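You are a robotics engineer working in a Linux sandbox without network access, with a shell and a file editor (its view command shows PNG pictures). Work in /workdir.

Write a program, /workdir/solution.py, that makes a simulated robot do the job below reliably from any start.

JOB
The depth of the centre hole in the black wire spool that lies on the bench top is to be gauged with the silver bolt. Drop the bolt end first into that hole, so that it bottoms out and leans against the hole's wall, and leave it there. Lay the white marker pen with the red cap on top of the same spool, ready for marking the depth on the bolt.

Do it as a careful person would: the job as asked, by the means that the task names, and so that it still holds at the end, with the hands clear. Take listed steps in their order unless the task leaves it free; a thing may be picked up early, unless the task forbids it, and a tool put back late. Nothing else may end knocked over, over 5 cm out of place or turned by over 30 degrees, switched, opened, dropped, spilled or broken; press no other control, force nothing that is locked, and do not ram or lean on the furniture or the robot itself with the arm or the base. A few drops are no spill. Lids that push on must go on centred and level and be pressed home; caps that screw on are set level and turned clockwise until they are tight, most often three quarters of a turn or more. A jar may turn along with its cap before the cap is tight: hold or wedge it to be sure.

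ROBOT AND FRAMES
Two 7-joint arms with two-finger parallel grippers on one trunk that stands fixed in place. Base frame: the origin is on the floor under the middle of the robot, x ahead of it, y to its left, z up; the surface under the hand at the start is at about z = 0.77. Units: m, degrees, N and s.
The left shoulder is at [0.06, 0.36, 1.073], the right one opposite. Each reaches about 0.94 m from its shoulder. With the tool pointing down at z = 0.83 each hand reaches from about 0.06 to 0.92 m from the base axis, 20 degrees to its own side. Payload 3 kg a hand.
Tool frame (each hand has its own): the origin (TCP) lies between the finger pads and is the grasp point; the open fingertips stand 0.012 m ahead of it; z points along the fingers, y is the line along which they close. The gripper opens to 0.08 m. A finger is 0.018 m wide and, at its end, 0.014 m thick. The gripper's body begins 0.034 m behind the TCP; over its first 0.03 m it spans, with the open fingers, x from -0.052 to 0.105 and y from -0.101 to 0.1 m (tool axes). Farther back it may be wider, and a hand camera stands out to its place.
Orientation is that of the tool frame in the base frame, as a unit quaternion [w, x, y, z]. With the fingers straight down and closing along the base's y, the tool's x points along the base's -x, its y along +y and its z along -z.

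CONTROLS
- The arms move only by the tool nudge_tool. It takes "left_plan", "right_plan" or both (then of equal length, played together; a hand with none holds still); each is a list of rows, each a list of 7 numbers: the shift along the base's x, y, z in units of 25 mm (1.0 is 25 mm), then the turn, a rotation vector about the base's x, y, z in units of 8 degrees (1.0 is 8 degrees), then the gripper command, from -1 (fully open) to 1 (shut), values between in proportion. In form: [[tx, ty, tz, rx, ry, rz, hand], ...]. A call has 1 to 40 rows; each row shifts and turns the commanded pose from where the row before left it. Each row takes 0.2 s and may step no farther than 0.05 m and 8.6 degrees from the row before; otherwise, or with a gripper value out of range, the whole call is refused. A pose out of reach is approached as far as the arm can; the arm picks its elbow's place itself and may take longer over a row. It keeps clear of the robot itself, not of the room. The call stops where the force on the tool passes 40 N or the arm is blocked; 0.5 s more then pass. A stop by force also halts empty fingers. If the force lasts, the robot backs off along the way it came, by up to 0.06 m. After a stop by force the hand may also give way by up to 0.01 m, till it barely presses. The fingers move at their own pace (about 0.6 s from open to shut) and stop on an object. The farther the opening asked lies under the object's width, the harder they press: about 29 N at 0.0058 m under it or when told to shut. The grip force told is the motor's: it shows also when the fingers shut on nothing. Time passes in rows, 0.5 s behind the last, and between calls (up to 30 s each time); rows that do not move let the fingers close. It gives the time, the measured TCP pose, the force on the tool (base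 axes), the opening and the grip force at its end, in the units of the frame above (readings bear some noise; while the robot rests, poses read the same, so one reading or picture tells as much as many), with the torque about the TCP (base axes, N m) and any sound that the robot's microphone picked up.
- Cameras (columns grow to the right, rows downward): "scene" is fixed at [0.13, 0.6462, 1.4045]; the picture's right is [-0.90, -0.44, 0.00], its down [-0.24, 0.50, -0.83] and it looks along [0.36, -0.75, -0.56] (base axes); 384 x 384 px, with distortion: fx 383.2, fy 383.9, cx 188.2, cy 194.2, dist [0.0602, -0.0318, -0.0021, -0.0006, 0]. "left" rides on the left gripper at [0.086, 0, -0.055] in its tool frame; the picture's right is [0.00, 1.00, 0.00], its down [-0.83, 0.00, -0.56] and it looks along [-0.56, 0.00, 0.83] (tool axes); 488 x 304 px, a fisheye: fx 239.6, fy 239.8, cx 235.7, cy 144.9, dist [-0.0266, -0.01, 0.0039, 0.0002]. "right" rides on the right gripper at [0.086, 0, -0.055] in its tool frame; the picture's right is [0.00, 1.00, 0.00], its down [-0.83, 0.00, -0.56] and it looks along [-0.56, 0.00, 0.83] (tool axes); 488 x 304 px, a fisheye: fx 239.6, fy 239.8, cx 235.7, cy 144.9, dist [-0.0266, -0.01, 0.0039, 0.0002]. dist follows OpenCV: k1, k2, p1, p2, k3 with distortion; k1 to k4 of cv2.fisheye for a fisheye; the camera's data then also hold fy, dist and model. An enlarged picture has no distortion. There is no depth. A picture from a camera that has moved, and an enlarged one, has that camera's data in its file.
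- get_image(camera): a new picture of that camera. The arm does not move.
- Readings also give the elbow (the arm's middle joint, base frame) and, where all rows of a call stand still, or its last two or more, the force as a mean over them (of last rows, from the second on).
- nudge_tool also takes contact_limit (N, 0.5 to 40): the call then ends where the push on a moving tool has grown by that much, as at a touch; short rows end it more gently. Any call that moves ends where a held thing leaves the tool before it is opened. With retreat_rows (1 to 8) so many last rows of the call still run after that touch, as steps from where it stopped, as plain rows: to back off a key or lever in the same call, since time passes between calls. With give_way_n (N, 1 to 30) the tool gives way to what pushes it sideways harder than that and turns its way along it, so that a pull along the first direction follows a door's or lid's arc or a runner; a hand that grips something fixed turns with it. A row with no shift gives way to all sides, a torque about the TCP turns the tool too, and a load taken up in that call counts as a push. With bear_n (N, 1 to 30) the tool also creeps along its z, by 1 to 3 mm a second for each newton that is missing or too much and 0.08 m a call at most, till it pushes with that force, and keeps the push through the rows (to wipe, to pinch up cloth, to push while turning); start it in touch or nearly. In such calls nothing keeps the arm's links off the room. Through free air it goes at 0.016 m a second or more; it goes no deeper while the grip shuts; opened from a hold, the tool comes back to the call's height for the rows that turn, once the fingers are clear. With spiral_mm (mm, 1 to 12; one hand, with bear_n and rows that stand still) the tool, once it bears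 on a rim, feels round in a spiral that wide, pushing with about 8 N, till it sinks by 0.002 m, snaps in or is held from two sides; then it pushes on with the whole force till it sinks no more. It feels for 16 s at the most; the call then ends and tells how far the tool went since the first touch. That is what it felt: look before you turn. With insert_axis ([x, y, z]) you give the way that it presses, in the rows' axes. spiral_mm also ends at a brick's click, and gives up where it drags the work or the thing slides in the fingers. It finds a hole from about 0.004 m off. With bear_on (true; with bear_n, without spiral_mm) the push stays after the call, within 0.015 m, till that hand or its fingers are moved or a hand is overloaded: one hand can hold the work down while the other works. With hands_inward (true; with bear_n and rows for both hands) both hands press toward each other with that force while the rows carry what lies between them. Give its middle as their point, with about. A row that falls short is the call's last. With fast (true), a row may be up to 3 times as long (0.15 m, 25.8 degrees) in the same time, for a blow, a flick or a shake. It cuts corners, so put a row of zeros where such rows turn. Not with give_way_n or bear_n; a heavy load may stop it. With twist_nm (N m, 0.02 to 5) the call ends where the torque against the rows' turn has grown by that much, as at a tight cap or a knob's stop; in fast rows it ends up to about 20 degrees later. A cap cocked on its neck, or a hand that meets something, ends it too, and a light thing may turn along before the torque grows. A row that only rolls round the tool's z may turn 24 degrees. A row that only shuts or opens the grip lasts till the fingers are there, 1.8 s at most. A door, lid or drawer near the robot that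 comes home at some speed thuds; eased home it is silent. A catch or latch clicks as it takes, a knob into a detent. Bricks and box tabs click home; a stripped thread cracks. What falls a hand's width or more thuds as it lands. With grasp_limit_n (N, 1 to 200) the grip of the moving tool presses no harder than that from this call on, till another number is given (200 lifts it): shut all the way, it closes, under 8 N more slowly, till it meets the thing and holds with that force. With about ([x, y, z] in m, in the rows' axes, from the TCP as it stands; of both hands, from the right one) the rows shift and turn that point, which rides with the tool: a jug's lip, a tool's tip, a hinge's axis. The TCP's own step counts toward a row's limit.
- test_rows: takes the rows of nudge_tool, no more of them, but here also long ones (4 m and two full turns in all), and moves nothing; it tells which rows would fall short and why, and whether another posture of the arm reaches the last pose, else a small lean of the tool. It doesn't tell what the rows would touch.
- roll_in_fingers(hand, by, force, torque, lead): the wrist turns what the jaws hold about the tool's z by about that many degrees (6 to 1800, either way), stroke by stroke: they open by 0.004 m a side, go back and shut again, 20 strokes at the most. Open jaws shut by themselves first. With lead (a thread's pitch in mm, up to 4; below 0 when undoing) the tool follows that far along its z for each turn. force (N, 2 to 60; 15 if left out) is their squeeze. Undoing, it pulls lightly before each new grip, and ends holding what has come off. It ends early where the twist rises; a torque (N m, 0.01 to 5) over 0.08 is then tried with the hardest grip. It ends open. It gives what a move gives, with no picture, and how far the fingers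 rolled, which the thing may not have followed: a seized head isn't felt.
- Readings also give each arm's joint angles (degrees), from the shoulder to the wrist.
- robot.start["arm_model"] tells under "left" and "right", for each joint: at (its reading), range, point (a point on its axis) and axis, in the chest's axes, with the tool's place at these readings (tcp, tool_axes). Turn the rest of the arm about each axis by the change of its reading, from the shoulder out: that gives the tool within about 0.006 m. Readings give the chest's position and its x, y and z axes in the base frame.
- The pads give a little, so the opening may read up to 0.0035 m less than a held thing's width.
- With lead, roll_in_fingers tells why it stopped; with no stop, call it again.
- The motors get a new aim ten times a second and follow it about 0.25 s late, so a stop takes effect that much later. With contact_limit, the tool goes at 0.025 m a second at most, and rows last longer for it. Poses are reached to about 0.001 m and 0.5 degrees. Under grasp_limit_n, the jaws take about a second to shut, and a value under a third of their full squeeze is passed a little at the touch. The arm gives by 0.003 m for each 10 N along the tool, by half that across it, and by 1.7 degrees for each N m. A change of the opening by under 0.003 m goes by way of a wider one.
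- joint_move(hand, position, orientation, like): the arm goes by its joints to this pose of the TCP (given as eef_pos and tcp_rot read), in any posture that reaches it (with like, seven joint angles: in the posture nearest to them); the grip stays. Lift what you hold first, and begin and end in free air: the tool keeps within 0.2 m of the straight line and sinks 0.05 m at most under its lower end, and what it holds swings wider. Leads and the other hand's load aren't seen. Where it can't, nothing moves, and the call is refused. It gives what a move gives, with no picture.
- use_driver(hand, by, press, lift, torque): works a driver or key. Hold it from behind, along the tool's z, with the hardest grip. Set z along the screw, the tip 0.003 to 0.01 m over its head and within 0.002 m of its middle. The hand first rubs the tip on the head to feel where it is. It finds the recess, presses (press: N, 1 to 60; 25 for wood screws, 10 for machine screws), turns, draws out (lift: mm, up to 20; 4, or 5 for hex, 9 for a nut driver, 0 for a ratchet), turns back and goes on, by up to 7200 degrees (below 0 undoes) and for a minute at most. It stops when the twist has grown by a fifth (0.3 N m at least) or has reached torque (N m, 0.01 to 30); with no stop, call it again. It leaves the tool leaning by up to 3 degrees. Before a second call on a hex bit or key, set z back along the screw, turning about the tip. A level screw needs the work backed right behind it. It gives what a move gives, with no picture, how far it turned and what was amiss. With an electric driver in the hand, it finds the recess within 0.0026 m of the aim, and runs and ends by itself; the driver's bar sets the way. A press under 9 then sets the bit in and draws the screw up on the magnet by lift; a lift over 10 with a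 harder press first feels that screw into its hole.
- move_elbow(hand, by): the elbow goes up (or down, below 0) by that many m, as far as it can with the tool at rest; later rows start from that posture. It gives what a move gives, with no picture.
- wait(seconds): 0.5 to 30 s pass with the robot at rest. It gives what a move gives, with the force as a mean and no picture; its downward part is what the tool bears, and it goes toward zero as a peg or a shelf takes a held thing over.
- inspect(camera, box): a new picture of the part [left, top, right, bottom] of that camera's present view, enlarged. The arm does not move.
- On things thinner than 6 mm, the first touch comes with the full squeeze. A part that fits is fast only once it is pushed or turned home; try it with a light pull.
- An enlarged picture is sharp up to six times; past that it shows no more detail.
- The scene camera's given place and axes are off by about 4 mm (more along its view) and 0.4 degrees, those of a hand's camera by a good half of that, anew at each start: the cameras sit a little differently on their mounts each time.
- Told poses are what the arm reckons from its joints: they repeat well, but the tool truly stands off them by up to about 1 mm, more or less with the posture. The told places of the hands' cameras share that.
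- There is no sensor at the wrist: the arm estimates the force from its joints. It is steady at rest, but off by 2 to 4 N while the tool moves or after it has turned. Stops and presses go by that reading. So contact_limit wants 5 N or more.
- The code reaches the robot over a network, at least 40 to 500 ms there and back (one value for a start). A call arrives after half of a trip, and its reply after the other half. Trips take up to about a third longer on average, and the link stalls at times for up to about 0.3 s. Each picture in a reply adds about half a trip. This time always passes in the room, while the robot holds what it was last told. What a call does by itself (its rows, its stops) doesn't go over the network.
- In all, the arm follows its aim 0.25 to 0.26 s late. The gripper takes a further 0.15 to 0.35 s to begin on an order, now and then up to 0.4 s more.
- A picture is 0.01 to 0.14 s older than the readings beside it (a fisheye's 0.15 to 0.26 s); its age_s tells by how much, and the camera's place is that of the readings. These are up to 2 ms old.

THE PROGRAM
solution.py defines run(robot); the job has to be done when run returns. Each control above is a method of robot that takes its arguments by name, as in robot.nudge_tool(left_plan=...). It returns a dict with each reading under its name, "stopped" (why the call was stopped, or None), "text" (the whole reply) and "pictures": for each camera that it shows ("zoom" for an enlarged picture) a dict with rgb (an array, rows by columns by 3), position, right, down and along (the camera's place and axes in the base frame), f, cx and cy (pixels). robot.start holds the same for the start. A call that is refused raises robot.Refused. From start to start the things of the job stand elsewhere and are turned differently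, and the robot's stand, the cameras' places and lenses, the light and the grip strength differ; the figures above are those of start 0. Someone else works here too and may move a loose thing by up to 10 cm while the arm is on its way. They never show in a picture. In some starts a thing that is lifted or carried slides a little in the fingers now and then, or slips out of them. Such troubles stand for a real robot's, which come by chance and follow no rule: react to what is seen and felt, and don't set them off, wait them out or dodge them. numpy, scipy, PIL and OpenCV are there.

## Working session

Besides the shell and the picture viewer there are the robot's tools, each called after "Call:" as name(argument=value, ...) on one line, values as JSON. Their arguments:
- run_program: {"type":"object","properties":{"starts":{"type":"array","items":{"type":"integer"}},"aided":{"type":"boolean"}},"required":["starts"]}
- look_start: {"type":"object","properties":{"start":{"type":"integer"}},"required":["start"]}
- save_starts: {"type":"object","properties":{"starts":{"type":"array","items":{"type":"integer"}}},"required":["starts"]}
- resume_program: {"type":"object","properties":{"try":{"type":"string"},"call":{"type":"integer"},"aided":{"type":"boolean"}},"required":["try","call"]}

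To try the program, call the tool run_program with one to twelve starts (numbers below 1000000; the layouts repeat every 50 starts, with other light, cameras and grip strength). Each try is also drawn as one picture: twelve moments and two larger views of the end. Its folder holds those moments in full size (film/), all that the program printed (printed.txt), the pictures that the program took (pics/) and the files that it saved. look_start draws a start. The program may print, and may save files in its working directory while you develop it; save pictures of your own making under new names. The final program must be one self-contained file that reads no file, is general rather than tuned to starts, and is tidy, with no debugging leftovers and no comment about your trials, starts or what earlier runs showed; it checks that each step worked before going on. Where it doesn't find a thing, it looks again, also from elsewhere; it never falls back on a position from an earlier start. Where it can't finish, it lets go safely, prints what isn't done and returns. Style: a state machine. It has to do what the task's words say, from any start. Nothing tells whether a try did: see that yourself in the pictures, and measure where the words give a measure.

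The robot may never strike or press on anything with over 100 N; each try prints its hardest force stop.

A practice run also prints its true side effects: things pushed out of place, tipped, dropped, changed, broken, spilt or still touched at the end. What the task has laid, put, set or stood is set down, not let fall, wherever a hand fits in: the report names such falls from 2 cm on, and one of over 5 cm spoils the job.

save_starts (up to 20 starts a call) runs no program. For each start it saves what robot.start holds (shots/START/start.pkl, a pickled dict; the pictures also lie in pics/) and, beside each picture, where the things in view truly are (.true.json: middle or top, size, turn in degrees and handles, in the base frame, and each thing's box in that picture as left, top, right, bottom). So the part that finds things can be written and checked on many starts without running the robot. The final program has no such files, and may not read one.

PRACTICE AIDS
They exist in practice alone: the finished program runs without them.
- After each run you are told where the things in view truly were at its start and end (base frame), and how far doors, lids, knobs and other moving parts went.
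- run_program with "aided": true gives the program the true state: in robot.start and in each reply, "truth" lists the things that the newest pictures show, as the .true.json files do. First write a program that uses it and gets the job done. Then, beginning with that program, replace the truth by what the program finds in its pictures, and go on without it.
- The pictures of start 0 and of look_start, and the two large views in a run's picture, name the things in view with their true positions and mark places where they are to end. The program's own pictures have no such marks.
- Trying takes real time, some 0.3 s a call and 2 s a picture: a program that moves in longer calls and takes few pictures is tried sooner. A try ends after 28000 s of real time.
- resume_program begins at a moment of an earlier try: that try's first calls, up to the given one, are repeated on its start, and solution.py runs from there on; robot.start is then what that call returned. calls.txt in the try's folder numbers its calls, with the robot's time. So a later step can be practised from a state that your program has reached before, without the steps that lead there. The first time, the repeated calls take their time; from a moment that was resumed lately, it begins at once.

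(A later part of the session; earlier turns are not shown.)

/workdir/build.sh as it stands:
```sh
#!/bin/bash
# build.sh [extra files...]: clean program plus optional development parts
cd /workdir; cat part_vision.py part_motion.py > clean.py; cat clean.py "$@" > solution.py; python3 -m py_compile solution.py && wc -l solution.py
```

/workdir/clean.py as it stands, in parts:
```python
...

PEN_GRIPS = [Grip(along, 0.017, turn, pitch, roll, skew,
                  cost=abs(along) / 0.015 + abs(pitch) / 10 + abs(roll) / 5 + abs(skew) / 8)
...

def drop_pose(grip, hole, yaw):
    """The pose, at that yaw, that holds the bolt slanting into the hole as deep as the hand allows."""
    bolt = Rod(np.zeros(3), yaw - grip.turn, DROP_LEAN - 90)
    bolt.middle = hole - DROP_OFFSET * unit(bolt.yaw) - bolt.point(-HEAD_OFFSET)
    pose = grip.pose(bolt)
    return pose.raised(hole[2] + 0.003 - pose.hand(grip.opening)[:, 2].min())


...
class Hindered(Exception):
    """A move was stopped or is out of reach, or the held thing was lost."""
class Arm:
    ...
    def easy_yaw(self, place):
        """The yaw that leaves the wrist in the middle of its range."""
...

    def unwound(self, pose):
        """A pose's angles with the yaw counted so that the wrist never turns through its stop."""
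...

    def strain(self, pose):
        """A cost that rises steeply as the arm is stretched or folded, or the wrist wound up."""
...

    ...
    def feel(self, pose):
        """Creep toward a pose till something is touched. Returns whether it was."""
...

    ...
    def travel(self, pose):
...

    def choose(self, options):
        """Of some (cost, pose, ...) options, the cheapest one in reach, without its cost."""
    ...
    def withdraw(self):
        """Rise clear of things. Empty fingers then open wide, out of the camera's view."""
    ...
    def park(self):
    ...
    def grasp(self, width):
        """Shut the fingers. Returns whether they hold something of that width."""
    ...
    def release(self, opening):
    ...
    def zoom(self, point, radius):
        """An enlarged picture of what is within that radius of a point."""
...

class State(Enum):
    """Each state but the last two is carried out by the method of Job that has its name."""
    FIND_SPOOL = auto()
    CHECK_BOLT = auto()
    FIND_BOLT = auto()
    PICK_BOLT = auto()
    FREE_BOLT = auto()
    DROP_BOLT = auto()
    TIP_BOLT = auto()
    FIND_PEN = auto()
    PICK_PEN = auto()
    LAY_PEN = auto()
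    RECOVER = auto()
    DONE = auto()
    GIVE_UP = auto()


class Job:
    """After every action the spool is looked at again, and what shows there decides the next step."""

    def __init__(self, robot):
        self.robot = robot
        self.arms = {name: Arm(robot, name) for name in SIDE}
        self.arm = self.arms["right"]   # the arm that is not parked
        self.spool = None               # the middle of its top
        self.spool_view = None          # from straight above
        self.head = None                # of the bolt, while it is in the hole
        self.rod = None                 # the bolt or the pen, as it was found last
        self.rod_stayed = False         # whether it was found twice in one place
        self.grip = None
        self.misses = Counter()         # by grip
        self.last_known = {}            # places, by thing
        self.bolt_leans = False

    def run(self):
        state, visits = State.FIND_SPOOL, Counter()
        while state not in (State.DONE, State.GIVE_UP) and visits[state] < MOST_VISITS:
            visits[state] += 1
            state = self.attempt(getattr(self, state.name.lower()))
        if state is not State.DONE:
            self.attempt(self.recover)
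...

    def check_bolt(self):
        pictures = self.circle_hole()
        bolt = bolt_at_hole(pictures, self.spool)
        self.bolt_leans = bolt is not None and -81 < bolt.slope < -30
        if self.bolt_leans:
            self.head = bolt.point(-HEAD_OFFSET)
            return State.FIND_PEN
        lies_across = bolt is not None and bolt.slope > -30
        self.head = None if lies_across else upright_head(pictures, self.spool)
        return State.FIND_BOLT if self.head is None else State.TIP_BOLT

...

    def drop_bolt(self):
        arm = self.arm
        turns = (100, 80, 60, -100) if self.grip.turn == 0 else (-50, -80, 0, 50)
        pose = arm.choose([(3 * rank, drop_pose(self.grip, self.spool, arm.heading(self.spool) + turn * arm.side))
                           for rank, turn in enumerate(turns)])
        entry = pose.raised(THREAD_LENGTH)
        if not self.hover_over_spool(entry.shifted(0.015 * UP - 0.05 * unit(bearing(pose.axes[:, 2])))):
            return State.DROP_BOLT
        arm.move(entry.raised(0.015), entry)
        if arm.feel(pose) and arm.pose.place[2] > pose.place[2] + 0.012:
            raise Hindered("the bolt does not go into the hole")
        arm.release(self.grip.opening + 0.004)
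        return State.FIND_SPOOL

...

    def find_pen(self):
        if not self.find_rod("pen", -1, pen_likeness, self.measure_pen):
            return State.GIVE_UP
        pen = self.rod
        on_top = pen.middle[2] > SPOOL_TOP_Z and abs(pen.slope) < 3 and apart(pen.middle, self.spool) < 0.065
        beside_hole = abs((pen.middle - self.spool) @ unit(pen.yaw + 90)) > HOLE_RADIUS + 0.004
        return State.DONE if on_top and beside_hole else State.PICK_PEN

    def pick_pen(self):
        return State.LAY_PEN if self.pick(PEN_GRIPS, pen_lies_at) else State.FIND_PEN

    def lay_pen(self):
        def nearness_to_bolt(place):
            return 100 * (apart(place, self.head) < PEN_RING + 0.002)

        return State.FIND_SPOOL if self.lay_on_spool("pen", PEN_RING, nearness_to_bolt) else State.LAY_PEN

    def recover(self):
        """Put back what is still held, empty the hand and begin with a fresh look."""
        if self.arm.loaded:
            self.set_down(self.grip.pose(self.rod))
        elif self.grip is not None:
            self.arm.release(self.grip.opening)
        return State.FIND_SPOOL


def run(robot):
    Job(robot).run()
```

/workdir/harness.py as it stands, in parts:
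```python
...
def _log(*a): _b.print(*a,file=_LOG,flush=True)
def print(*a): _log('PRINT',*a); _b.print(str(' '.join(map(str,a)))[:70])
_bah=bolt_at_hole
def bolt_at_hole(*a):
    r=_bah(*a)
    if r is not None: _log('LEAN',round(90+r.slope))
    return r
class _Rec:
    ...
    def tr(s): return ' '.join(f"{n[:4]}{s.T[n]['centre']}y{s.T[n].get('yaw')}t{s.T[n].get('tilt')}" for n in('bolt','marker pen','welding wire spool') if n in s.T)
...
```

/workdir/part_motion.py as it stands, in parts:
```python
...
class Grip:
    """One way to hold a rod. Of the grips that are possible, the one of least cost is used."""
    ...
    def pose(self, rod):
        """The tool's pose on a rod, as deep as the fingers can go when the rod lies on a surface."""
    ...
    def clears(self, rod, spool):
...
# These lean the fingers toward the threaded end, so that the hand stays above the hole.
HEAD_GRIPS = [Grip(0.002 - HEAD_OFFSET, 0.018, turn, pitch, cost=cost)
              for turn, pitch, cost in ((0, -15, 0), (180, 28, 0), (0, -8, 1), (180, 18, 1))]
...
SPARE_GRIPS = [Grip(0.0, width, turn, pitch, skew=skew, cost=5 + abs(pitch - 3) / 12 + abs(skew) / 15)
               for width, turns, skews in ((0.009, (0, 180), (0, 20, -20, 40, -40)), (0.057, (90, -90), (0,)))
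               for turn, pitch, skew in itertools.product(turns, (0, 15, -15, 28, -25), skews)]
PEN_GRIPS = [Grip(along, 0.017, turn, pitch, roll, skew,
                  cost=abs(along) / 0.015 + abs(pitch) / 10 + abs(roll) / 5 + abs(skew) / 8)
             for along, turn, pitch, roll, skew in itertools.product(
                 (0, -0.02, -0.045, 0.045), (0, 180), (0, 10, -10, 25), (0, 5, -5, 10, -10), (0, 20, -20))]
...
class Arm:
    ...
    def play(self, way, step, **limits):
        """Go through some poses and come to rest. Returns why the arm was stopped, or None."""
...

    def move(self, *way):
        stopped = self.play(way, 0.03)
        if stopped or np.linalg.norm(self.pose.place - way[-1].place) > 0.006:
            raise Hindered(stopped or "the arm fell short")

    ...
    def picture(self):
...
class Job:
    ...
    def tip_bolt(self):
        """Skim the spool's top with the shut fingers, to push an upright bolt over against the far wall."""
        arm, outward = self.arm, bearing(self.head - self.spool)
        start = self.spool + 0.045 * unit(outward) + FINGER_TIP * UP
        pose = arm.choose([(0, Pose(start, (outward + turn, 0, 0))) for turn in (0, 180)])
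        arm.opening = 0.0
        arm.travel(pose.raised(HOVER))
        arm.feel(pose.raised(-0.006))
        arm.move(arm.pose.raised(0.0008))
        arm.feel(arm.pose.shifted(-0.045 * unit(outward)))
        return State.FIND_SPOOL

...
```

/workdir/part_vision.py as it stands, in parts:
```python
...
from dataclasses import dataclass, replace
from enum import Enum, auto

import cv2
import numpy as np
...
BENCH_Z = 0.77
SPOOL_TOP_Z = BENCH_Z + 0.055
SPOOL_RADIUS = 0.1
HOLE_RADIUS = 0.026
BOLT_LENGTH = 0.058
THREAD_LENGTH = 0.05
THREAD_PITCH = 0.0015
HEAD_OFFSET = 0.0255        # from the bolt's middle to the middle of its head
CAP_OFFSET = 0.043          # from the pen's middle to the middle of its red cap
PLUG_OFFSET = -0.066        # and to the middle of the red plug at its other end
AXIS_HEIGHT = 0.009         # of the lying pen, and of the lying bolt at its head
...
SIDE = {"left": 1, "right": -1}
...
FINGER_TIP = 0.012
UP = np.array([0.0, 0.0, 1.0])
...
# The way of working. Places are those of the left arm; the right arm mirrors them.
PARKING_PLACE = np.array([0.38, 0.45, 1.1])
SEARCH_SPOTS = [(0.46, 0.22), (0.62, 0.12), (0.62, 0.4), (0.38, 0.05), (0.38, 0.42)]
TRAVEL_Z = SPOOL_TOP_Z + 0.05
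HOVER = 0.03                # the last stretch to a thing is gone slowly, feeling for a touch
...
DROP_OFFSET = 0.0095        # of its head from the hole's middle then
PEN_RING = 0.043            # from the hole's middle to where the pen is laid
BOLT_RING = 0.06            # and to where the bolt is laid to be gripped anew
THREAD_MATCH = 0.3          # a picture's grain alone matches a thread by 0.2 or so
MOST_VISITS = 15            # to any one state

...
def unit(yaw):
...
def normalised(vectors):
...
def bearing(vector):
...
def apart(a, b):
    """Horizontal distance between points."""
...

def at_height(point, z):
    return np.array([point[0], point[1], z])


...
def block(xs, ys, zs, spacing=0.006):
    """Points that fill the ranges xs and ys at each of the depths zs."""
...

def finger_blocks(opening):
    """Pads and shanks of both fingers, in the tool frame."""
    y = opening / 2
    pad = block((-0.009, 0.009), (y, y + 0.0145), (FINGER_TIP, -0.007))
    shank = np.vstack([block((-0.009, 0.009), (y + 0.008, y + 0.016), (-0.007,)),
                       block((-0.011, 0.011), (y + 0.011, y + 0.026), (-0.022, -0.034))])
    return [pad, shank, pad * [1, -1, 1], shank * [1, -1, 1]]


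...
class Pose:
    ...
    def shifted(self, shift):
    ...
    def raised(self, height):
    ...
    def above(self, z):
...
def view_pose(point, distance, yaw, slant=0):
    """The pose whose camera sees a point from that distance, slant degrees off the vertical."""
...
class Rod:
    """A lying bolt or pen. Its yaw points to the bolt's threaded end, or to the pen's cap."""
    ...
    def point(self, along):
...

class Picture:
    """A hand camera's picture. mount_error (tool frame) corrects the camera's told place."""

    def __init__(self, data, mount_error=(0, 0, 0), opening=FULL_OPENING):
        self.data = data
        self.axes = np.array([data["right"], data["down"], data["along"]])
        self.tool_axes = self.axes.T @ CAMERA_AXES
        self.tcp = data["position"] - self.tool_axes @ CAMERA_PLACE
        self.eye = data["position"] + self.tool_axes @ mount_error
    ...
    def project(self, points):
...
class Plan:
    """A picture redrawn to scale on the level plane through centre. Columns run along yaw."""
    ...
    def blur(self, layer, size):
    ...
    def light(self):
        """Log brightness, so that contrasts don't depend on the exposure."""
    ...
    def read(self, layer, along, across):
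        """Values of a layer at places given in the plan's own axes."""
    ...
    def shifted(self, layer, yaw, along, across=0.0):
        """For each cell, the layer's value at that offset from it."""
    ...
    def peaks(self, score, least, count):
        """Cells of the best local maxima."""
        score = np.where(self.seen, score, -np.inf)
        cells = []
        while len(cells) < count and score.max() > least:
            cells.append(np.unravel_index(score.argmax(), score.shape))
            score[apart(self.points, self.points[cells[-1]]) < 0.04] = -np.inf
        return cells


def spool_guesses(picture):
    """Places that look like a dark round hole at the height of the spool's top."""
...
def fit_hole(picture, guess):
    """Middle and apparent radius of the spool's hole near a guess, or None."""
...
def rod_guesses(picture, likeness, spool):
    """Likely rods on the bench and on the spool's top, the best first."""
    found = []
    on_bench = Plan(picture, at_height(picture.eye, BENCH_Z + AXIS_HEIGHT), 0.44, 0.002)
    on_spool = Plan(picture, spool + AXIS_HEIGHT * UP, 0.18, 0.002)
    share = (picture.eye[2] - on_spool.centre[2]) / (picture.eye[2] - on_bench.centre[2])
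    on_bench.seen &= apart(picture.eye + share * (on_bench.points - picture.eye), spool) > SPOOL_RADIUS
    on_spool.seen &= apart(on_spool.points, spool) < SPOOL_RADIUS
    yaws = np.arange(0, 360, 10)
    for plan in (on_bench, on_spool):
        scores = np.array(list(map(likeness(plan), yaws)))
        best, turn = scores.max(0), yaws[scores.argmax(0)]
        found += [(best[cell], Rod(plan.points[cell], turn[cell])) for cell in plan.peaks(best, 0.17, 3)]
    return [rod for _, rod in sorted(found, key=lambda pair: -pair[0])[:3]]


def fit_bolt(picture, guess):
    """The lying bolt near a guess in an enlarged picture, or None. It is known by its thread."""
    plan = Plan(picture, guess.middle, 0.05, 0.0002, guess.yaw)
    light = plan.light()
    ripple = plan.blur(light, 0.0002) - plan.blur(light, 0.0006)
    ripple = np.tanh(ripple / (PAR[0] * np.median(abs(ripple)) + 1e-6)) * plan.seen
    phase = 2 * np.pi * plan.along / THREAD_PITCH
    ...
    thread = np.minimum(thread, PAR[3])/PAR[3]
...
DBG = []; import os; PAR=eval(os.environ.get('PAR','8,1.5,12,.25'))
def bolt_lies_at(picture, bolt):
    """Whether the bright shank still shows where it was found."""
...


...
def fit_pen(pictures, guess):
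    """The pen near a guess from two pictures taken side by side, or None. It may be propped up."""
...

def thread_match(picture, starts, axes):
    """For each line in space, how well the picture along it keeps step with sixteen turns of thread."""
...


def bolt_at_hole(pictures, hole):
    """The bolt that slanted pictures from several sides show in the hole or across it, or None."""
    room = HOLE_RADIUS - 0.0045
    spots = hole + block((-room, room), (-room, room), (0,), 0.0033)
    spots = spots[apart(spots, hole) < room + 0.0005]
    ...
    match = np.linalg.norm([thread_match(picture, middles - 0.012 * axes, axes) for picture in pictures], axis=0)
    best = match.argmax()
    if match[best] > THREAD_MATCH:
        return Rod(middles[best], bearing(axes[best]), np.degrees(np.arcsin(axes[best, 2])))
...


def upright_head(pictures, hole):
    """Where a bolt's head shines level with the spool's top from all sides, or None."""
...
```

```bash
cd /workdir && python3 - <<'EOF'
s=open('part_vision.py').read()
s=s.replace("BOLT_LENGTH = 0.058","BOLT_LENGTH = 0.057").replace("HEAD_OFFSET = 0.0255 ","HEAD_OFFSET = 0.025  ")
s=s.replace("THREAD_MATCH = 0.3          # a picture's grain alone matches a thread by 0.2 or so\n","")
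a=s.index("def thread_match"); b=s.index("def bolt_at_hole"); tm=s[a:b]; s=s[:a]+s[b:]
a=s.index("def fit_bolt"); c=s.index("def bolt_lies_at")
s=s[:a]+tm+'''def fit_thread(picture, guess):
    """The strip near a guess that ripples most at the thread's pitch."""
    plan = Plan(picture, guess.middle, 0.05, 0.0002, guess.yaw)
    ripple = plan.blur(plan.light(), 0.0002) - plan.blur(plan.light(), 0.0006)
    ripple = np.tanh(ripple / (5 * np.median(abs(ripple)) + 1e-6)) * plan.seen
    phase = 2 * np.pi * plan.along / THREAD_PITCH
    parts = [ndimage.gaussian_filter(ripple * wave(phase), (1, 8)) for wave in (np.cos, np.sin)]
    thread = np.minimum(np.hypot(*parts), 0.35)

    cell, strips = 0.0004, []
    along, across = np.meshgrid(*[np.arange(-0.05, 0.05, cell)] * 2)
    size = round(THREAD_LENGTH / cell), round(THREAD_WIDTH / cell)
    for turn in range(-20, 21):
        cos, sin, _ = unit(turn)
        turned = np.array([along * cos - across * sin, along * sin + across * cos])
        cover = cv2.blur(plan.read(thread, *turned), size, borderType=cv2.BORDER_CONSTANT)
        strips.append((cover.max(), Rod(plan.place(*turned.reshape(2, -1)[:, cover.argmax()]), guess.yaw + turn)))
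    return max(strips, key=lambda pair: pair[0])[1]


def head_contrast(picture, bolt):
    """How much the head's upper face stands out from its slanting faces and from what is behind it."""
    def light_at(along, across):
        place = bolt.point(along - HEAD_OFFSET) + across * unit(bolt.yaw + 90)
        return np.median(Plan(picture, place, 0.0016, 0.0004).light())

    steps = [abs(light_at(0, 0) - light_at(*place)) for place in ((0, 0.007), (0, -0.007), (-0.008, 0))]
    return min(steps) + np.median(steps)


def fit_bolt(picture, guess):
    """The lying bolt near a guess in an enlarged picture, or None."""
    thread = fit_thread(picture, guess)
    lanes = thread.point(-0.012) + np.outer(np.linspace(-0.004, 0.004, 9), unit(thread.yaw + 90))
    if thread_match(picture, lanes, unit(thread.yaw)[None]).max() < 0.22:
        return None
    shift = (BOLT_LENGTH - THREAD_LENGTH) / 2
    bolts = [Rod(thread.point(-shift), thread.yaw), Rod(thread.point(shift), thread.yaw + 180)]
    contrasts = [head_contrast(picture, bolt) for bolt in bolts]
    return bolts[np.argmax(contrasts)] if np.ptp(contrasts) > 0.3 else None


'''+s[c:]
s=s.replace("match[best] > THREAD_MATCH","match[best] > 0.3")
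s=s.replace('''        best, turn = scores.max(0), yaws[scores.argmax(0)]
        found += [(best[cell], Rod(plan.points[cell], turn[cell])) for cell in plan.peaks(best, 0.17, 3)]
''','''        best, turn = scores.max(0), yaws[scores.argmax(0)]
        rank = best * (best > 0.17) / (1 + (apart(plan.points, picture.eye) / 0.25) ** 2)
        found += [(rank[cell], Rod(plan.points[cell], turn[cell])) for cell in plan.peaks(rank, 0, 3)]
''').replace("the spool's top, the best first.","the spool's top, the clearest and nearest first.")
s=s.replace('''        """Cells of the best local maxima."""
        score = np.where(self.seen, score, -np.inf)''','''        """Cells of the best local maxima within the work area."""
        score = np.where(self.seen & (margin(self.points) > 0), score, -np.inf)''')
s=s.replace('''def at_height(''','''def margin(points):
    """How far points are from the far edge and the sides of the work area."""
    return np.min(WORK_AREA - abs(points[..., :2]), axis=-1)


def at_height(''')
s=s.replace("PARKING_PLACE = ","WORK_AREA = np.array([0.84, 0.55])      # how far ahead and to each side; machines stand beyond it\nPARKING_PLACE = ")
open('part_vision.py','w').write(s)
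s=open('part_motion.py').read()
s=s.replace("Grip(0.002 - HEAD_OFFSET","Grip(0.003 - HEAD_OFFSET")
s=s.replace('''    def move(self, *way):
        stopped = self.play(way, 0.03)''','''    def move(self, *way):
        near_machines = margin(way[-1].place) < 0.09
        stopped = self.play(way, 0.03, **({"contact_limit": 20} if near_machines else {}))''')
s=s.replace('''        start = self.spool + 0.045 * unit(outward) + FINGER_TIP * UP
''','''        start = at_height(self.head + 0.032 * unit(outward), SPOOL_TOP_Z + FINGER_TIP)
''').replace("arm.pose.shifted(-0.045 * unit(outward))","arm.pose.shifted(-0.029 * unit(outward))")
open('part_motion.py','w').write(s)
EOF
./build.sh harness.py
cat > t12.py <<'EOF'
from tv import *
S=np.array([0,0,SPOOL_TOP_Z])
for name,G,L,R in(('bolt',HEAD_GRIPS+SPARE_GRIPS,.028,np.arange(.11,.2,.01)),('pen',PEN_GRIPS,.0675,np.arange(.11,.2,.01))):
    G=sorted(G,key=lambda g:g.cost); print(name,len(G))
    for r in R:
        o=f'{r:.2f} '
        for yaw in range(0,181,15):
            rod=Rod(np.array([r,0,BENCH_Z+.009]),yaw)
            if min(apart(rod.point(s),S) for s in np.linspace(-L,L,21))<.104: o+='   . '; continue
            t0=time.time(); g=next((g for g in G if g.clears(rod,S)),None); o+=f'{g.cost:4.1f} ' if g else '  XX '
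            if not g: dt=time.time()-t0
        print(o)
    print(dt)
EOF
python3 t12.py
```

```text
968 solution.py
bolt 64
0.11    .    .    .    .    .   XX  7.1   XX    .    .    .    .    . 
0.12    .    .    .    .   XX  6.0  6.0  6.0   XX    .    .    .    . 
0.13    .    .  6.6  7.3  7.1  5.2  5.2  5.2  7.1  0.0  0.0    .    . 
0.14  5.2  5.2  6.0  6.6  6.0  5.2  5.2  5.2  6.0  0.0  0.0  0.0  0.0 
0.15  5.2  5.2  5.2  6.6  5.2  5.2  5.2  5.2  0.0  0.0  0.0  0.0  0.0 
0.16  5.2  5.2  5.2  6.0  5.2  5.2  5.2  5.2  0.0  0.0  0.0  0.0  0.0 
0.17  5.2  5.2  5.2  6.0  5.2  5.2  5.2  5.2  0.0  0.0  0.0  0.0  0.0 
0.18  5.2  5.2  5.2  5.2  5.2  5.2  5.2  5.2  0.0  0.0  0.0  0.0  0.0 
0.19  5.2  5.2  1.0  5.2  5.2  5.2  5.2  0.0  0.0  0.0  0.0  0.0  0.0 
0.05002546310424805
pen 480
0.11    .    .    .    .    .  7.5   XX  7.5    .    .    .    .    . 
0.12    .    .    .    .    .  5.0   XX  5.0    .    .    .    .    . 
0.13    .    .    .    .  4.0  5.0  7.5  5.0  3.3    .    .    .    . 
0.14    .    .    .    .  2.0  3.0  2.0  3.0  2.0    .    .    .    . 
0.15    .    .    .  2.0  2.0  2.0  2.0  2.0  2.0  1.3    .    .    . 
0.16    .    .  0.0  1.0  2.0  2.0  2.0  2.0  2.0  1.0  0.0    .    . 
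0.17    .  0.0  0.0  1.0  1.0  1.0  1.0  1.0  1.0  1.0  0.0  0.0    . 
0.18  0.0  0.0  0.0  0.0  1.0  1.0  1.0  1.0  1.0  0.0  0.0  0.0  0.0 
0.19  0.0  0.0  0.0  0.0  1.0  1.0  1.0  1.0  1.0  0.0  0.0  0.0  0.0 
0.3795804977416992
```

```bash
cd /workdir && python3 - <<'EOF'
s=open('part_vision.py').read()
s=s.replace("THREAD_PITCH = ","THREAD_WIDTH = 0.01\nTHREAD_PITCH = ")
s=s.replace("CAP_OFFSET = 0.043 ","PEN_LENGTH = 0.135\nCAP_OFFSET = 0.043 ")
a=s.index("def thread_match"); b=s.index("def fit_thread")
s=s[:a]+'''def thread_match(picture, middles, axes):
    """For each line in space, how well the picture along it keeps step with sixteen turns of thread."""
    grey = picture.data["rgb"].mean(-1).astype(np.float32)
    ripple = np.sign(cv2.GaussianBlur(grey, (0, 0), 0.8) - cv2.GaussianBlur(grey, (0, 0), 2.2))
    turns = np.arange(-8, 8, 0.25)
    pixels = picture.project(middles[:, None] + THREAD_PITCH * turns[:, None] * axes[:, None])
    across = normalised(np.cross(axes, middles - picture.eye))
    aside = picture.project(middles + 0.0006 * across) - picture.project(middles)
    lanes = [(pixels + lane * aside[:, None]).astype(np.float32) for lane in range(-2, 3)]
    profiles = np.mean([cv2.remap(ripple, lane, None, cv2.INTER_LINEAR) for lane in lanes], 0)
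    waves = np.exp(2j * np.pi * np.outer(turns, np.linspace(0.94, 1.06, 5)))
    return abs(profiles @ waves).max(1) / len(turns)


def thread_guesses(picture, centre):
    """The likely bolt, if any, where thread shows on the level around centre in an enlarged picture."""
    middles, axes = pairs(centre + square(0.06, 0.004), LEVEL_AXES)
    match = thread_match(picture, middles, axes)
    threaded = match > 0.3
    return [Rod(middles[threaded].mean(0), bearing(axes[match.argmax()]))] if threaded.any() else []


'''+s[b:]
s=s.replace("lanes = thread.point(-0.012) + ","lanes = thread.middle + ")
s=s.replace('''def finger_blocks(''','''def square(half, spacing):
    return block((-half, half), (-half, half), (0,), spacing)


def pairs(first, second):
    """Every row of first with every row of second."""
    return np.repeat(first, len(second), 0), np.tile(second, (len(first), 1))


def finger_blocks(''')
s=s.replace("class Picture:","LEVEL_AXES = np.array([unit(yaw) for yaw in range(0, 180, 10)])\n\n\nclass Picture:")
a=s.index("    spots = hole + block("); b=s.index("    best = match.argmax()\n    if match[best]")
s=s[:a]+'''    spots = hole + square(room, 0.0033)
    spots = spots[apart(spots, hole) < room + 0.0005]
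    feet, tops = pairs(spots - 0.052 * UP, spots - 0.02 * UP)
    down = normalised(feet - tops)
    fits = apart(feet - THREAD_LENGTH * down, hole) < room
    standing = (feet - BOLT_LENGTH / 2 * down)[fits], down[fits]
    middles, axes = np.concatenate([standing, pairs(spots + AXIS_HEIGHT * UP, LEVEL_AXES)], axis=1)
    match = np.linalg.norm([thread_match(picture, middles, axes) for picture in pictures], axis=0)
'''+s[b:]
open('part_vision.py','w').write(s)

s=open('part_motion.py').read()
a=s.index("PEN_GRIPS = "); b=s.index("def drop_pose")
s=s[:a]+'''PEN_GRIPS = [Grip(along, 0.017, turn, pitch, roll, cost=abs(along) / 0.015 + abs(pitch) / 10 + abs(roll) / 5)
             for along, turn, pitch, roll in itertools.product(
                 (0, -0.02, -0.045, 0.045), (0, 180), (0, 10, -10, 25), (0, 5, -5, 10, -10))]


@dataclass
class Thing:
    """What tells the bolt and the pen apart while they are looked for and picked up."""
    name: str
    length: float
    side: int               # of the bench, where the search begins
    grips: list
    lies_at: Callable
    rod: Rod = None         # as it was found last
    stayed: bool = False    # whether it was found twice in one place
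    last_place: np.ndarray = None


'''+s[b:]
a=s.index("class State(Enum)")
s=s[:a]+'''class State(Enum):
    """Each state but the last two is carried out by the method of Job that has its name."""
    FIND_SPOOL = auto()
    CHECK_HOLE = auto()
    FIND_BOLT = auto()
    PICK_BOLT = auto()
    FREE_BOLT = auto()
    DROP_BOLT = auto()
    TIP_BOLT = auto()
    FIND_PEN = auto()
    PICK_PEN = auto()
    LAY_PEN = auto()
    SHOVE = auto()
    RECOVER = auto()
    DONE = auto()
    GIVE_UP = auto()


class Job:
    """After every action the spool is looked at again, and what shows there decides the next step."""

    def __init__(self, robot):
        self.robot = robot
        self.arms = {name: Arm(robot, name) for name in SIDE}
        self.arm = self.arms["right"]   # the arm that is not parked
        self.bolt = Thing("bolt", BOLT_LENGTH, 1, HEAD_GRIPS + SPARE_GRIPS, bolt_lies_at)
        self.pen = Thing("pen", PEN_LENGTH, -1, PEN_GRIPS, pen_lies_at)
        self.thing = self.bolt          # the one being worked on
        self.grip = None
        self.misses = Counter()         # by grip
        self.spool = None               # the middle of its top
        self.spool_view = None          # from straight above
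        self.head = None                # of the bolt, while it is in the hole
        self.bolt_leans = False

    def run(self):
        state, visits = State.FIND_SPOOL, Counter()
        while state not in (State.DONE, State.GIVE_UP) and visits[state] < MOST_VISITS:
            visits[state] += 1
            state = self.attempt(getattr(self, state.name.lower()))
        if state is State.DONE:
            print("Done: the bolt leans in the hole and the pen lies on the spool.")
        else:
            self.attempt(self.recover)
            if not self.bolt_leans:
                print("Not done: the bolt is not seen to lean in the hole.")
            print("Not done: the pen is not seen to lie on the spool.")
        self.attempt(self.arm.park)

    def attempt(self, step):
        try:
            return step()
        except (Hindered, self.robot.Refused) as why:
            print(f"{step.__name__}: {why}")
            return State.RECOVER

    # Looking.

    def use_arm_for(self, point):
        """Work with the arm on a point's side, with the other out of its way. Both reach the spool."""
        wanted = self.arms["left" if point[1] > 0 else "right"]
        at_spool = self.spool is not None and apart(point, self.spool) < SPOOL_RADIUS
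        if wanted is not self.arm and not at_spool and not self.arm.loaded:
            self.arm.park()
            self.arm = wanted

    def look_down(self, point, distance, yaw=0):
        self.use_arm_for(point)
        self.arm.look_down(point, distance, yaw)

    def search(self, last_place, side):
        """Wide pictures: from above the last known place, then from all over the bench."""
        if last_place is not None:
            self.look_down(at_height(last_place, BENCH_Z), 0.34)
            yield self.arm.picture()
        for way, (x, y) in itertools.product((side, -side), SEARCH_SPOTS):
            self.look_down(np.array([x, y * way, BENCH_Z]), 0.41)
            yield self.arm.picture()

    def circle_hole(self):
        """Slanted pictures of the hole from three sides. They fix its place and the camera's on its mount."""
        arm, pictures, terms, middles = self.arm, [], [], []
        for turn in (120, 0, -120):
            arm.travel(view_pose(self.spool, 0.16, arm.easy_yaw(self.spool) + turn * arm.side, slant=34))
            picture = arm.zoom(self.spool, 0.04)
            hole = fit_hole(picture, self.spool)
            if hole is None:
                raise Hindered("the spool's hole is not where it was")
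            middle, radius = hole
            pictures.append(picture)
            terms.append(np.c_[np.eye(3)[:, :2], -picture.tool_axes])
            middles.append(picture.eye + (middle - picture.eye) * HOLE_RADIUS / radius - SPOOL_TOP_Z * UP)
        fit = np.linalg.lstsq(np.vstack(terms), np.concatenate(middles), rcond=None)[0]
        self.spool = at_height(fit, SPOOL_TOP_Z)
        arm.mount_error = arm.mount_error + fit[2:]
        return [Picture(picture.data, arm.mount_error, arm.width) for picture in pictures]

    def find(self, thing, guesses, measure):
        """Search for a thing and measure each likely one from close by. Returns whether it was found."""
        self.thing = thing
        for count, picture in enumerate(self.search(thing.last_place, thing.side)):
            for guess in guesses(picture):
                self.use_arm_for(guess.middle)
                if not self.arm.mount_error.any():
                    self.circle_hole()
                rod = measure(guess, -45 * (count % 3) * self.arm.side)
                if rod is not None:
                    thing.stayed = thing.rod is not None and apart(rod.middle, thing.rod.middle) < 0.002
                    thing.rod, thing.last_place = rod, rod.middle
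                    return True
        print(f"The {thing.name} is nowhere to be seen.")
        return False

    def bolt_guesses(self, picture):
        """Bright bars first. On a bright ground only the thread tells, which takes enlarged pictures."""
        yield from rod_guesses(picture, bolt_likeness, self.spool)
        below = at_height(picture.eye, BENCH_Z)
        self.look_down(below, 0.3)
        for tile in np.vstack([self.spool + square(0.045, 0.1), below + square(0.09, 0.1)]) + AXIS_HEIGHT * UP:
            if apart(tile, below) < 0.15:
                yield from thread_guesses(self.arm.zoom(tile, 0.06), tile)

    def pen_guesses(self, picture):
        return rod_guesses(picture, pen_likeness, self.spool)

    def measure_bolt(self, guess, yaw):
        self.look_down(guess.middle, 0.2, yaw)
        return fit_bolt(self.arm.zoom(guess.middle, 0.05), guess)

    def measure_pen(self, guess, yaw):
        self.look_down(guess.middle, 0.22, yaw)
        arm = self.arm
        first = arm.zoom(guess.middle, 0.11)
        arm.move(arm.choose([(0, arm.pose.shifted(way * arm.pose.axes[:, 1])) for way in (0.07, -0.07)]))
        return fit_pen([first, arm.zoom(guess.middle, 0.11)], guess)

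    # Handling.

    def pick(self):
        """Grasp the thing being worked on. Returns None once it is held, or else the state to go to."""
        arm, thing = self.arm, self.thing
        grips = [grip for grip in thing.grips if grip.clears(thing.rod, self.spool)]
        if not grips:
            return State.SHOVE
        pose, self.grip = arm.choose([(grip.cost + 3 * self.misses[grip], grip.pose(thing.rod), grip)
                                      for grip in grips])
        arm.opening = self.grip.opening
        arm.travel(pose.raised(HOVER))
        if not (thing.stayed or thing.lies_at(arm.picture(), thing.rod)):
            print(f"The {thing.name} has moved.")
            return State.FIND_BOLT if thing is self.bolt else State.FIND_PEN
        if arm.feel(pose):
            arm.move(arm.pose.raised(0.001))
        if arm.pose.place[2] < pose.place[2] + 0.007 and arm.grasp(self.grip.width):
            return None
        self.misses[self.grip] += 1
        raise Hindered("the grasp missed")

    def hover_over_spool(self, pose):
        """Carry the held thing to a pose. Returns whether the spool still stands where it was."""
        self.arm.travel(pose)
        hole = fit_hole(self.arm.picture(), self.spool)
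        if hole is not None and apart(hole[0], self.spool) < 0.008:
            return True
        for picture in self.search(None, self.arm.side):
            for guess in spool_guesses(picture):
                hole = fit_hole(self.arm.zoom(guess, 0.06), guess)
                if hole is None:
                    continue
                if apart(hole[0], self.spool) > 0.005:
                    self.spool = hole[0]
                    return False
                self.arm.travel(pose)
                return True
        raise Hindered("the spool is nowhere to be seen")

    def set_down(self, pose):
        """Lower the held thing till it bears on what is under it, and let go."""
        arm = self.arm
        arm.travel(pose.raised(HOVER))
        if arm.feel(pose.raised(-0.001)) and arm.pose.place[2] > pose.place[2] + 0.008:
            arm.feel(pose)
        arm.release(self.grip.opening - 0.004)
        self.thing.last_place = pose.place

    def lay_on_spool(self, ring, cost):
        """Lay the held thing beside the hole, on the side of least cost. Returns whether it is there."""
        arm, options = self.arm, []
        for side, turn in itertools.product(range(0, 360, 15), (90, -90)):
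            rod = Rod(self.spool + ring * unit(side) + AXIS_HEIGHT * UP, side + turn)
            pose = replace(self.grip, skew=0).pose(rod)
            way = abs(arm.unwound(pose) - arm.unwound(arm.pose))[0] / 90 + apart(pose.place, arm.pose.place) / 0.2
            options.append((cost(rod.middle) + way, pose))
        pose = arm.choose(options)
        if not self.hover_over_spool(pose.above(TRAVEL_Z)):
            return False
        self.set_down(pose)
        return True

    # The states. Each returns the next one.

    def find_spool(self):
        for picture in self.search(self.spool, self.bolt.side):
            for guess in spool_guesses(picture):
                self.arm.look_down(guess, 0.22)
                self.spool_view = self.arm.zoom(guess, SPOOL_RADIUS)
                hole = fit_hole(self.spool_view, guess)
                if hole is not None:
                    self.spool = hole[0]
                    return State.CHECK_HOLE
        print("The spool is nowhere to be seen.")
        return State.GIVE_UP

    def check_hole(self):
        pictures = self.circle_hole()
        bolt = bolt_at_hole(pictures, self.spool)
        lies_across = bolt is not None and bolt.slope > -30
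        self.bolt_leans = bolt is not None and not lies_across and 90 + bolt.slope > LEAST_LEAN
        if self.bolt_leans:
            self.head = bolt.point(-HEAD_OFFSET)
            return State.FIND_PEN
        self.head = None if lies_across else upright_head(pictures, self.spool)
        return State.FIND_BOLT if self.head is None else State.TIP_BOLT

    def find_bolt(self):
        return State.PICK_BOLT if self.find(self.bolt, self.bolt_guesses, self.measure_bolt) else State.GIVE_UP

    def pick_bolt(self):
        return self.pick() or (State.DROP_BOLT if self.grip in HEAD_GRIPS else State.FREE_BOLT)

    def free_bolt(self):
        """Lay the bolt on a dark part of the spool's top, where nothing keeps the hand from its head."""
        def brightness(place):
            return 20 * Plan(self.spool_view, place, 0.04, 0.002).light().mean()

        return State.FIND_BOLT if self.lay_on_spool(BOLT_RING, brightness) else State.FREE_BOLT

'''+s[s.index("    def drop_bolt"):s.index("    def find_pen")]+'''    def find_pen(self):
        if not self.find(self.pen, self.pen_guesses, self.measure_pen):
            return State.GIVE_UP
        pen = self.pen.rod
        on_top = pen.middle[2] > SPOOL_TOP_Z and abs(pen.slope) < 3 and apart(pen.middle, self.spool) < 0.065
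        beside_hole = abs((pen.middle - self.spool) @ unit(pen.yaw + 90)) > HOLE_RADIUS + 0.004
        return State.DONE if on_top and beside_hole else State.PICK_PEN

    def pick_pen(self):
        return self.pick() or State.LAY_PEN

    def lay_pen(self):
        def nearness_to_bolt(place):
            return 100 * (apart(place, self.head) < PEN_RING + 0.002)

        return State.FIND_SPOOL if self.lay_on_spool(PEN_RING, nearness_to_bolt) else State.LAY_PEN

    def shove(self):
        """Push a thing that lies too near the spool for any grip along its length, rather away from the robot."""
        arm, found, length, options = self.arm, self.thing.rod, self.thing.length, []
        for end, turn, pitch, aside in itertools.product((1, -1), (90, -90), (0, 30), (0, 0.007)):
            rod = Rod(found.middle + aside * unit(bearing(found.middle - self.spool)), found.yaw)
            holds = [Grip(end * along, 0, turn, pitch) for along in (length / 2 + 0.028, length / 10 + 0.022)]
            if all(hold.clears(rod, self.spool) for hold in holds):
                cost = pitch / 30 + aside / 0.007 + 3 * end * unit(rod.yaw)[0]
                options.append((cost, *(hold.pose(rod) for hold in holds), holds[0]))
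        first, last, self.grip = arm.choose(options)
        arm.opening = self.grip.opening
        arm.travel(first.raised(HOVER))
        if not arm.feel(first):
            arm.feel(last)
        return State.FIND_SPOOL

    def recover(self):
        """Put back what is still held, empty the hand and begin with a fresh look."""
        if self.arm.loaded:
            self.set_down(self.grip.pose(self.thing.rod))
        elif self.grip is not None:
            self.arm.release(self.grip.opening)
        return State.FIND_SPOOL


def run(robot):
    Job(robot).run()
'''
open('part_motion.py','w').write(s)
s=open('part_vision.py').read()
s=s.replace("from enum import Enum, auto\n","from enum import Enum, auto\nfrom typing import Callable\n")
s=s.replace("PEN_RING = ","LEAST_LEAN = 9              # under this the bolt can stand by itself on its end\nPEN_RING = ")
open('part_vision.py','w').write(s)
for f in('harness.py','lg.py','holes.py'):
    s=open(f).read(); s=s.replace("check_bolt","check_hole").replace("job.rod","job.thing.rod")
    if f=='harness.py': s=s.replace("""    r=_bah(*a)
    if r is not None: _log('LEAN',round(90+r.slope))""","""    global thread_match
    M=[]; old=thread_match
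    def thread_match(*x): M.append(old(*x)); return M[-1]
    r=_bah(*a); thread_match=old
    _log('LEAN',f"{round(90+r.slope) if r else ''}@{np.linalg.norm(M,axis=0).max():.2f}")""")
    open(f,'w').write(s)
EOF
cat > x_place.py <<'EOF'


def _prelude(job,rec):
    """Put a thing in an awkward place with the robot itself, then let the program carry on."""
    p0=np.array(rec.T['welding wire spool']['centre']); b0=np.array(rec.T['bolt']['centre']) if 'bolt' in rec.T else None
    kind=min(_KINDS,key=lambda k:apart(_KINDS[k],b0)); _log('KIND',kind); _b.print('KIND',kind)
    for s in(job.find_spool,job.check_hole): job.attempt(s)
    S=job.spool; pen=kind.startswith('pen'); th=job.pen if pen else job.bolt; G=th.grips
    for i in range(8):
        if not pen: th.grips=SPARE_GRIPS
        job.attempt(job.find_pen if pen else job.find_bolt); job.attempt(job.pick_pen if pen else job.pick_bolt); th.grips=G
        arm=job.arm
        if not arm.loaded: job.recover(); continue
        g=job.grip; r=th.rod; out=bearing(r.middle-S); low=at_height(S,.779)
        try:
            if kind=='label': job.lay_on_spool(.062,lambda p:-50*Plan(job.spool_view,p,.02,.002).light().mean())
            elif kind=='plate': job.set_down(g.pose(Rod(at_height(rec.T['aluminium test plate']['centre'],.785),r.yaw)))
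            elif kind=='across': job.set_down(g.pose(Rod(S+.009*UP+.012*unit(r.yaw+90),r.yaw)))
            elif kind=='penprop':
                y=min((out,out+180),key=lambda y:arm.strain(g.pose(Rod(r.middle,y)))); sl=-32 if y==out else 32
                p=g.pose(Rod(at_height(S+.134*unit(out),.8145),y,sl)); arm.travel(p.raised(.04)); arm.feel(p); arm.release(.03)
            elif kind in('penside','boltside'):
                t=90 if pen else 118
                y=min((out+t,out+t+180),key=lambda y:arm.strain(g.pose(Rod(r.middle,y))))
                job.set_down(g.pose(Rod(low+.215*unit(out),y))); arm.withdraw()
                h=Grip(0,0.02 if pen else .004,0,30)
                if arm.strain(h.pose(Rod(low+.2*unit(out),out)))>4: h=replace(h,turn=180,pitch=-27)
                arm.opening=h.opening; arm.travel(h.pose(Rod(low+.25*unit(out),out)).raised(.003)); arm.play([h.pose(Rod(low+(.127 if pen else .118)*unit(out),out))],.004,contact_limit=8)
            break
        except Hindered as e: _log('prelude',e); job.recover()
    _log('=> PLACED x',rec.tr())
_KINDS={'label':(.495,.348),'plate':(.58,.248),'across':(.477,.295),'penprop':(.589,.243),'penside':(.523,.202),'boltside':(.439,.268)}
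EOF
./build.sh harness.py x_place.py; python3 -m pyflakes clean.py 2>&1 | head
```

```text
1077 solution.py
python3.13: No module named pyflakes
```

Call:
run_program(starts=[2,7,8,9,14,47], aided=true)

```text
start 2: the program ran to its end; ended at 255 s after 124 calls; force stops 0; side effects: none; picture: runs/011_start2/film.png
truly, at the start (base frame, m): bolt middle [0.495, 0.348, 0.779], turned 92.0 degrees; welding wire spool middle [0.53, 0.05, 0.797], turned -90.0 degrees; marker pen middle [0.529, -0.137, 0.779], turned 63.0 degrees; abrasive sponge middle [0.665, -0.22, 0.786]; torch trigger middle [0.757, -0.133, 0.788], slid to -0.0 (shut 0.0, open 0.005); welding torch middle [0.761, -0.101, 0.788], turned -145.0 degrees; aluminium test plate middle [0.73, 0.275, 0.773], turned -92.0 degrees; gas nozzle middle [0.75, 0.062, 0.788], turned -145.0 degrees; pliers middle [0.672, 0.509, 0.778], turned -94.0 degrees; wire brush middle [0.775, 0.5, 0.79], turned -86.0 degrees
truly, at the end (base frame, m): bolt middle [0.526, 0.043, 0.799], turned 83.0 degrees; welding wire spool middle [0.53, 0.05, 0.797], turned -90.0 degrees; marker pen middle [0.572, 0.036, 0.834], turned 75.0 degrees; pliers middle [0.672, 0.509, 0.778], turned -94.0 degrees
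truly, parts that move: torch trigger slides from 0 (shut) to 5 (open) mm: -0 at the start, -0 to -0 on the way, -0 at the end; front push clamp lever turns from 0 (shut) to 72 (open) degrees: -0 at the start, -0 to -0 on the way, -0 at the end; front push clamp link turns from 0 (shut) to 36 (open) degrees: -0 at the start, -0 to -0 on the way, -0 at the end; arc switch turns from 0 (shut) to 60 (open) degrees: 0 at the start, 0 to 0 on the way, 0 at the end
KIND label
Done: the bolt leans in the hole and the pen lies on the spool.

start 7: the program ran to its end; ended at 497 s after 292 calls; force stops 0; side effects: none; picture: runs/011_start7/film.png
truly, at the start (base frame, m): bolt middle [0.58, 0.248, 0.779], turned 122.0 degrees; welding wire spool middle [0.41, 0.032, 0.797], turned 86.0 degrees; marker pen middle [0.428, -0.269, 0.779], turned -26.0 degrees; abrasive sponge middle [0.615, -0.27, 0.786]; aluminium test plate middle [0.68, 0.225, 0.773], turned -92.0 degrees; torch trigger middle [0.707, -0.183, 0.788], slid to -0.0 (shut 0.0, open 0.005); welding torch middle [0.711, -0.151, 0.788], turned -145.0 degrees; front push clamp lever middle [0.927, 0.093, 0.969], turned to -0.0 degrees (shut 0.0, open 72.0); wire brush middle [0.725, 0.45, 0.79], turned -86.0 degrees; rusty steel flat bar middle [0.8, 0.315, 0.772], turned -90.0 degrees; front push clamp link middle [0.939, 0.093, 0.938], turned to -0.0 degrees (shut 0.0, open 36.0); gas nozzle middle [0.7, 0.012, 0.788], turned -145.0 degrees; pliers middle [0.622, 0.46, 0.778], turned -94.0 degrees
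truly, at the end (base frame, m): bolt middle [0.68, 0.224, 0.785], turned 121.0 degrees; welding wire spool middle [0.41, 0.032, 0.797], turned 86.0 degrees; marker pen middle [0.428, -0.269, 0.779], turned -26.0 degrees; pliers middle [0.622, 0.46, 0.778], turned -94.0 degrees; abrasive sponge middle [0.615, -0.27, 0.786]; arc switch middle [0.688, 0.635, 0.832], turned to 0.0 degrees (shut 0.0, open 60.0)
truly, parts that move: torch trigger slides from 0 (shut) to 5 (open) mm: -0 at the start, -0 to -0 on the way, -0 at the end; front push clamp lever turns from 0 (shut) to 72 (open) degrees: -0 at the start, -0 to -0 on the way, -0 at the end; front push clamp link turns from 0 (shut) to 36 (open) degrees: -0 at the start, -0 to -0 on the way, -0 at the end; arc switch turns from 0 (shut) to 60 (open) degrees: 0 at the start, 0 to 0 on the way, 0 at the end; front push clamp plunger slides from 0 (shut) to 35 (open) mm: 0.7 at the start, 0.7 to 0.7 on the way, 0.7 at the end; work lamp switch turns from 0 (shut) to 60 (open) degrees: 60 at the start, 60 to 60 on the way, 60 at the end; anti spatter bottle trigger turns from 0 (shut) to 20 (open) degrees: -0 at the start, -0 to -0 on the way, -0 at the end
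KIND plate
The bolt is nowhere to be seen.
Not done: the bolt is not seen to lean in the hole.
Not done: the pen is not seen to lie on the spool.

start 8: the program ran to its end; ended at 252 s after 121 calls; force stops 0; side effects: none; picture: runs/011_start8/film.png
truly, at the start (base frame, m): bolt middle [0.477, 0.295, 0.779], turned -90.0 degrees; welding wire spool middle [0.53, 0.0, 0.797], turned -90.0 degrees; marker pen middle [0.509, -0.19, 0.779], turned -143.0 degrees; pliers middle [0.672, 0.459, 0.778], turned -94.0 degrees; abrasive sponge middle [0.665, -0.27, 0.786]; wire brush middle [0.775, 0.45, 0.79], turned -86.0 degrees; aluminium test plate middle [0.73, 0.225, 0.773], turned -92.0 degrees; torch trigger middle [0.757, -0.183, 0.788], slid to -0.0 (shut 0.0, open 0.005); welding torch middle [0.761, -0.151, 0.788], turned -145.0 degrees; arc switch middle [0.738, 0.635, 0.832], turned to 0.0 degrees (shut 0.0, open 60.0); rusty steel flat bar middle [0.85, 0.315, 0.772], turned -90.0 degrees
truly, at the end (base frame, m): bolt middle [0.526, -0.006, 0.799], turned 59.0 degrees; welding wire spool middle [0.53, 0.0, 0.797], turned -90.0 degrees; marker pen middle [0.567, -0.02, 0.834], turned -120.0 degrees; pliers middle [0.672, 0.459, 0.778], turned -94.0 degrees
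truly, parts that move: torch trigger slides from 0 (shut) to 5 (open) mm: -0 at the start, -0 to -0 on the way, -0 at the end; arc switch turns from 0 (shut) to 60 (open) degrees: 0 at the start, 0 to 0 on the way, 0 at the end; front push clamp lever turns from 0 (shut) to 72 (open) degrees: -0 at the start, -0 to -0 on the way, -0 at the end
KIND across
Done: the bolt leans in the hole and the pen lies on the spool.

start 9: the program ran to its end; ended at 310 s after 153 calls; force stops 0; side effects: none; picture: runs/011_start9/film.png
truly, at the start (base frame, m): bolt middle [0.589, 0.243, 0.779], turned 0.0 degrees; welding wire spool middle [0.45, 0.045, 0.797], turned -2.0 degrees; marker pen middle [0.521, -0.206, 0.779], turned 126.0 degrees; abrasive sponge middle [0.665, -0.27, 0.786]; torch trigger middle [0.757, -0.183, 0.788], slid to -0.0 (shut 0.0, open 0.005); welding torch middle [0.761, -0.151, 0.788], turned -145.0 degrees; aluminium test plate middle [0.73, 0.225, 0.773], turned -92.0 degrees; gas nozzle middle [0.75, 0.012, 0.788], turned -145.0 degrees; pliers middle [0.672, 0.459, 0.778], turned -94.0 degrees; wire brush middle [0.775, 0.45, 0.79], turned -86.0 degrees
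truly, at the end (base frame, m): bolt middle [0.447, 0.038, 0.799], turned 92.0 degrees; welding wire spool middle [0.45, 0.045, 0.797], turned -2.0 degrees; marker pen middle [0.493, 0.057, 0.834], turned 105.0 degrees; pliers middle [0.672, 0.459, 0.778], turned -94.0 degrees
truly, parts that move: torch trigger slides from 0 (shut) to 5 (open) mm: -0 at the start, -0 to -0 on the way, -0 at the end; arc switch turns from 0 (shut) to 60 (open) degrees: 0 at the start, 0 to 0 on the way, 0 at the end; work lamp switch turns from 0 (shut) to 60 (open) degrees: 60 at the start, 60 to 60 on the way, 60 at the end
KIND penprop
drop_bolt: the held thing slipped out
Done: the bolt leans in the hole and the pen lies on the spool.

start 14: the program ran to its end; ended at 331 s after 156 calls; force stops 0; side effects: none; picture: runs/011_start14/film.png
truly, at the start (base frame, m): bolt middle [0.523, 0.202, 0.779], turned 17.0 degrees; welding wire spool middle [0.48, -0.05, 0.797], turned -90.0 degrees; marker pen middle [0.435, -0.34, 0.779], turned -8.0 degrees; abrasive sponge middle [0.615, -0.32, 0.786]; torch trigger middle [0.707, -0.233, 0.788], slid to -0.0 (shut 0.0, open 0.005); aluminium test plate middle [0.68, 0.175, 0.773], turned -92.0 degrees; welding torch middle [0.711, -0.201, 0.788], turned -145.0 degrees; pliers middle [0.622, 0.409, 0.778], turned -94.0 degrees; wire brush middle [0.725, 0.4, 0.79], turned -86.0 degrees
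truly, at the end (base frame, m): bolt middle [0.487, -0.044, 0.798], turned -139.0 degrees; welding wire spool middle [0.48, -0.05, 0.797], turned -90.0 degrees; marker pen middle [0.479, -0.092, 0.834], turned 0.0 degrees; pliers middle [0.622, 0.409, 0.778], turned -94.0 degrees; abrasive sponge middle [0.615, -0.32, 0.786]; arc switch middle [0.688, 0.585, 0.832], turned to 0.0 degrees (shut 0.0, open 60.0)
truly, parts that move: torch trigger slides from 0 (shut) to 5 (open) mm: -0 at the start, -0 to -0 on the way, -0 at the end; arc switch turns from 0 (shut) to 60 (open) degrees: 0 at the start, 0 to 0 on the way, 0 at the end
KIND penside
Done: the bolt leans in the hole and the pen lies on the spool.

start 47: the program ran to its end; ended at 502 s after 216 calls; force stops 0; side effects: none; picture: runs/011_start47/film.png
truly, at the start (base frame, m): bolt middle [0.439, 0.268, 0.779], turned -130.0 degrees; welding wire spool middle [0.405, 0.017, 0.797], turned 4.0 degrees; marker pen middle [0.408, -0.164, 0.779], turned -8.0 degrees; abrasive sponge middle [0.615, -0.27, 0.786]; torch trigger middle [0.707, -0.183, 0.788], slid to -0.0 (shut 0.0, open 0.005); welding torch middle [0.711, -0.151, 0.788], turned -145.0 degrees; aluminium test plate middle [0.68, 0.225, 0.773], turned -92.0 degrees; pliers middle [0.622, 0.459, 0.778], turned -94.0 degrees; wire brush middle [0.725, 0.45, 0.79], turned -86.0 degrees; gas nozzle middle [0.7, 0.012, 0.788], turned -145.0 degrees; rusty steel flat bar middle [0.8, 0.315, 0.772], turned -90.0 degrees
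truly, at the end (base frame, m): bolt middle [0.411, 0.01, 0.799], turned 108.0 degrees; welding wire spool middle [0.405, 0.017, 0.797], turned 4.0 degrees; marker pen middle [0.405, 0.059, 0.834], turned 0.0 degrees; pliers middle [0.622, 0.459, 0.778], turned -94.0 degrees; abrasive sponge middle [0.615, -0.27, 0.786]; arc switch middle [0.688, 0.635, 0.832], turned to 0.0 degrees (shut 0.0, open 60.0)
truly, parts that move: torch trigger slides from 0 (shut) to 5 (open) mm: -0 at the start, -0 to -0 on the way, -0 at the end; front push clamp lever turns from 0 (shut) to 72 (open) degrees: -0 at the start, -0 to -0 on the way, -0 at the end; arc switch turns from 0 (shut) to 60 (open) degrees: 0 at the start, 0 to 0 on the way, 0 at the end; front push clamp link turns from 0 (shut) to 36 (open) degrees: -0 at the start, -0 to -0 on the way, -0 at the end
KIND boltside
Done: the bolt leans in the hole and the pen lies on the spool.
```

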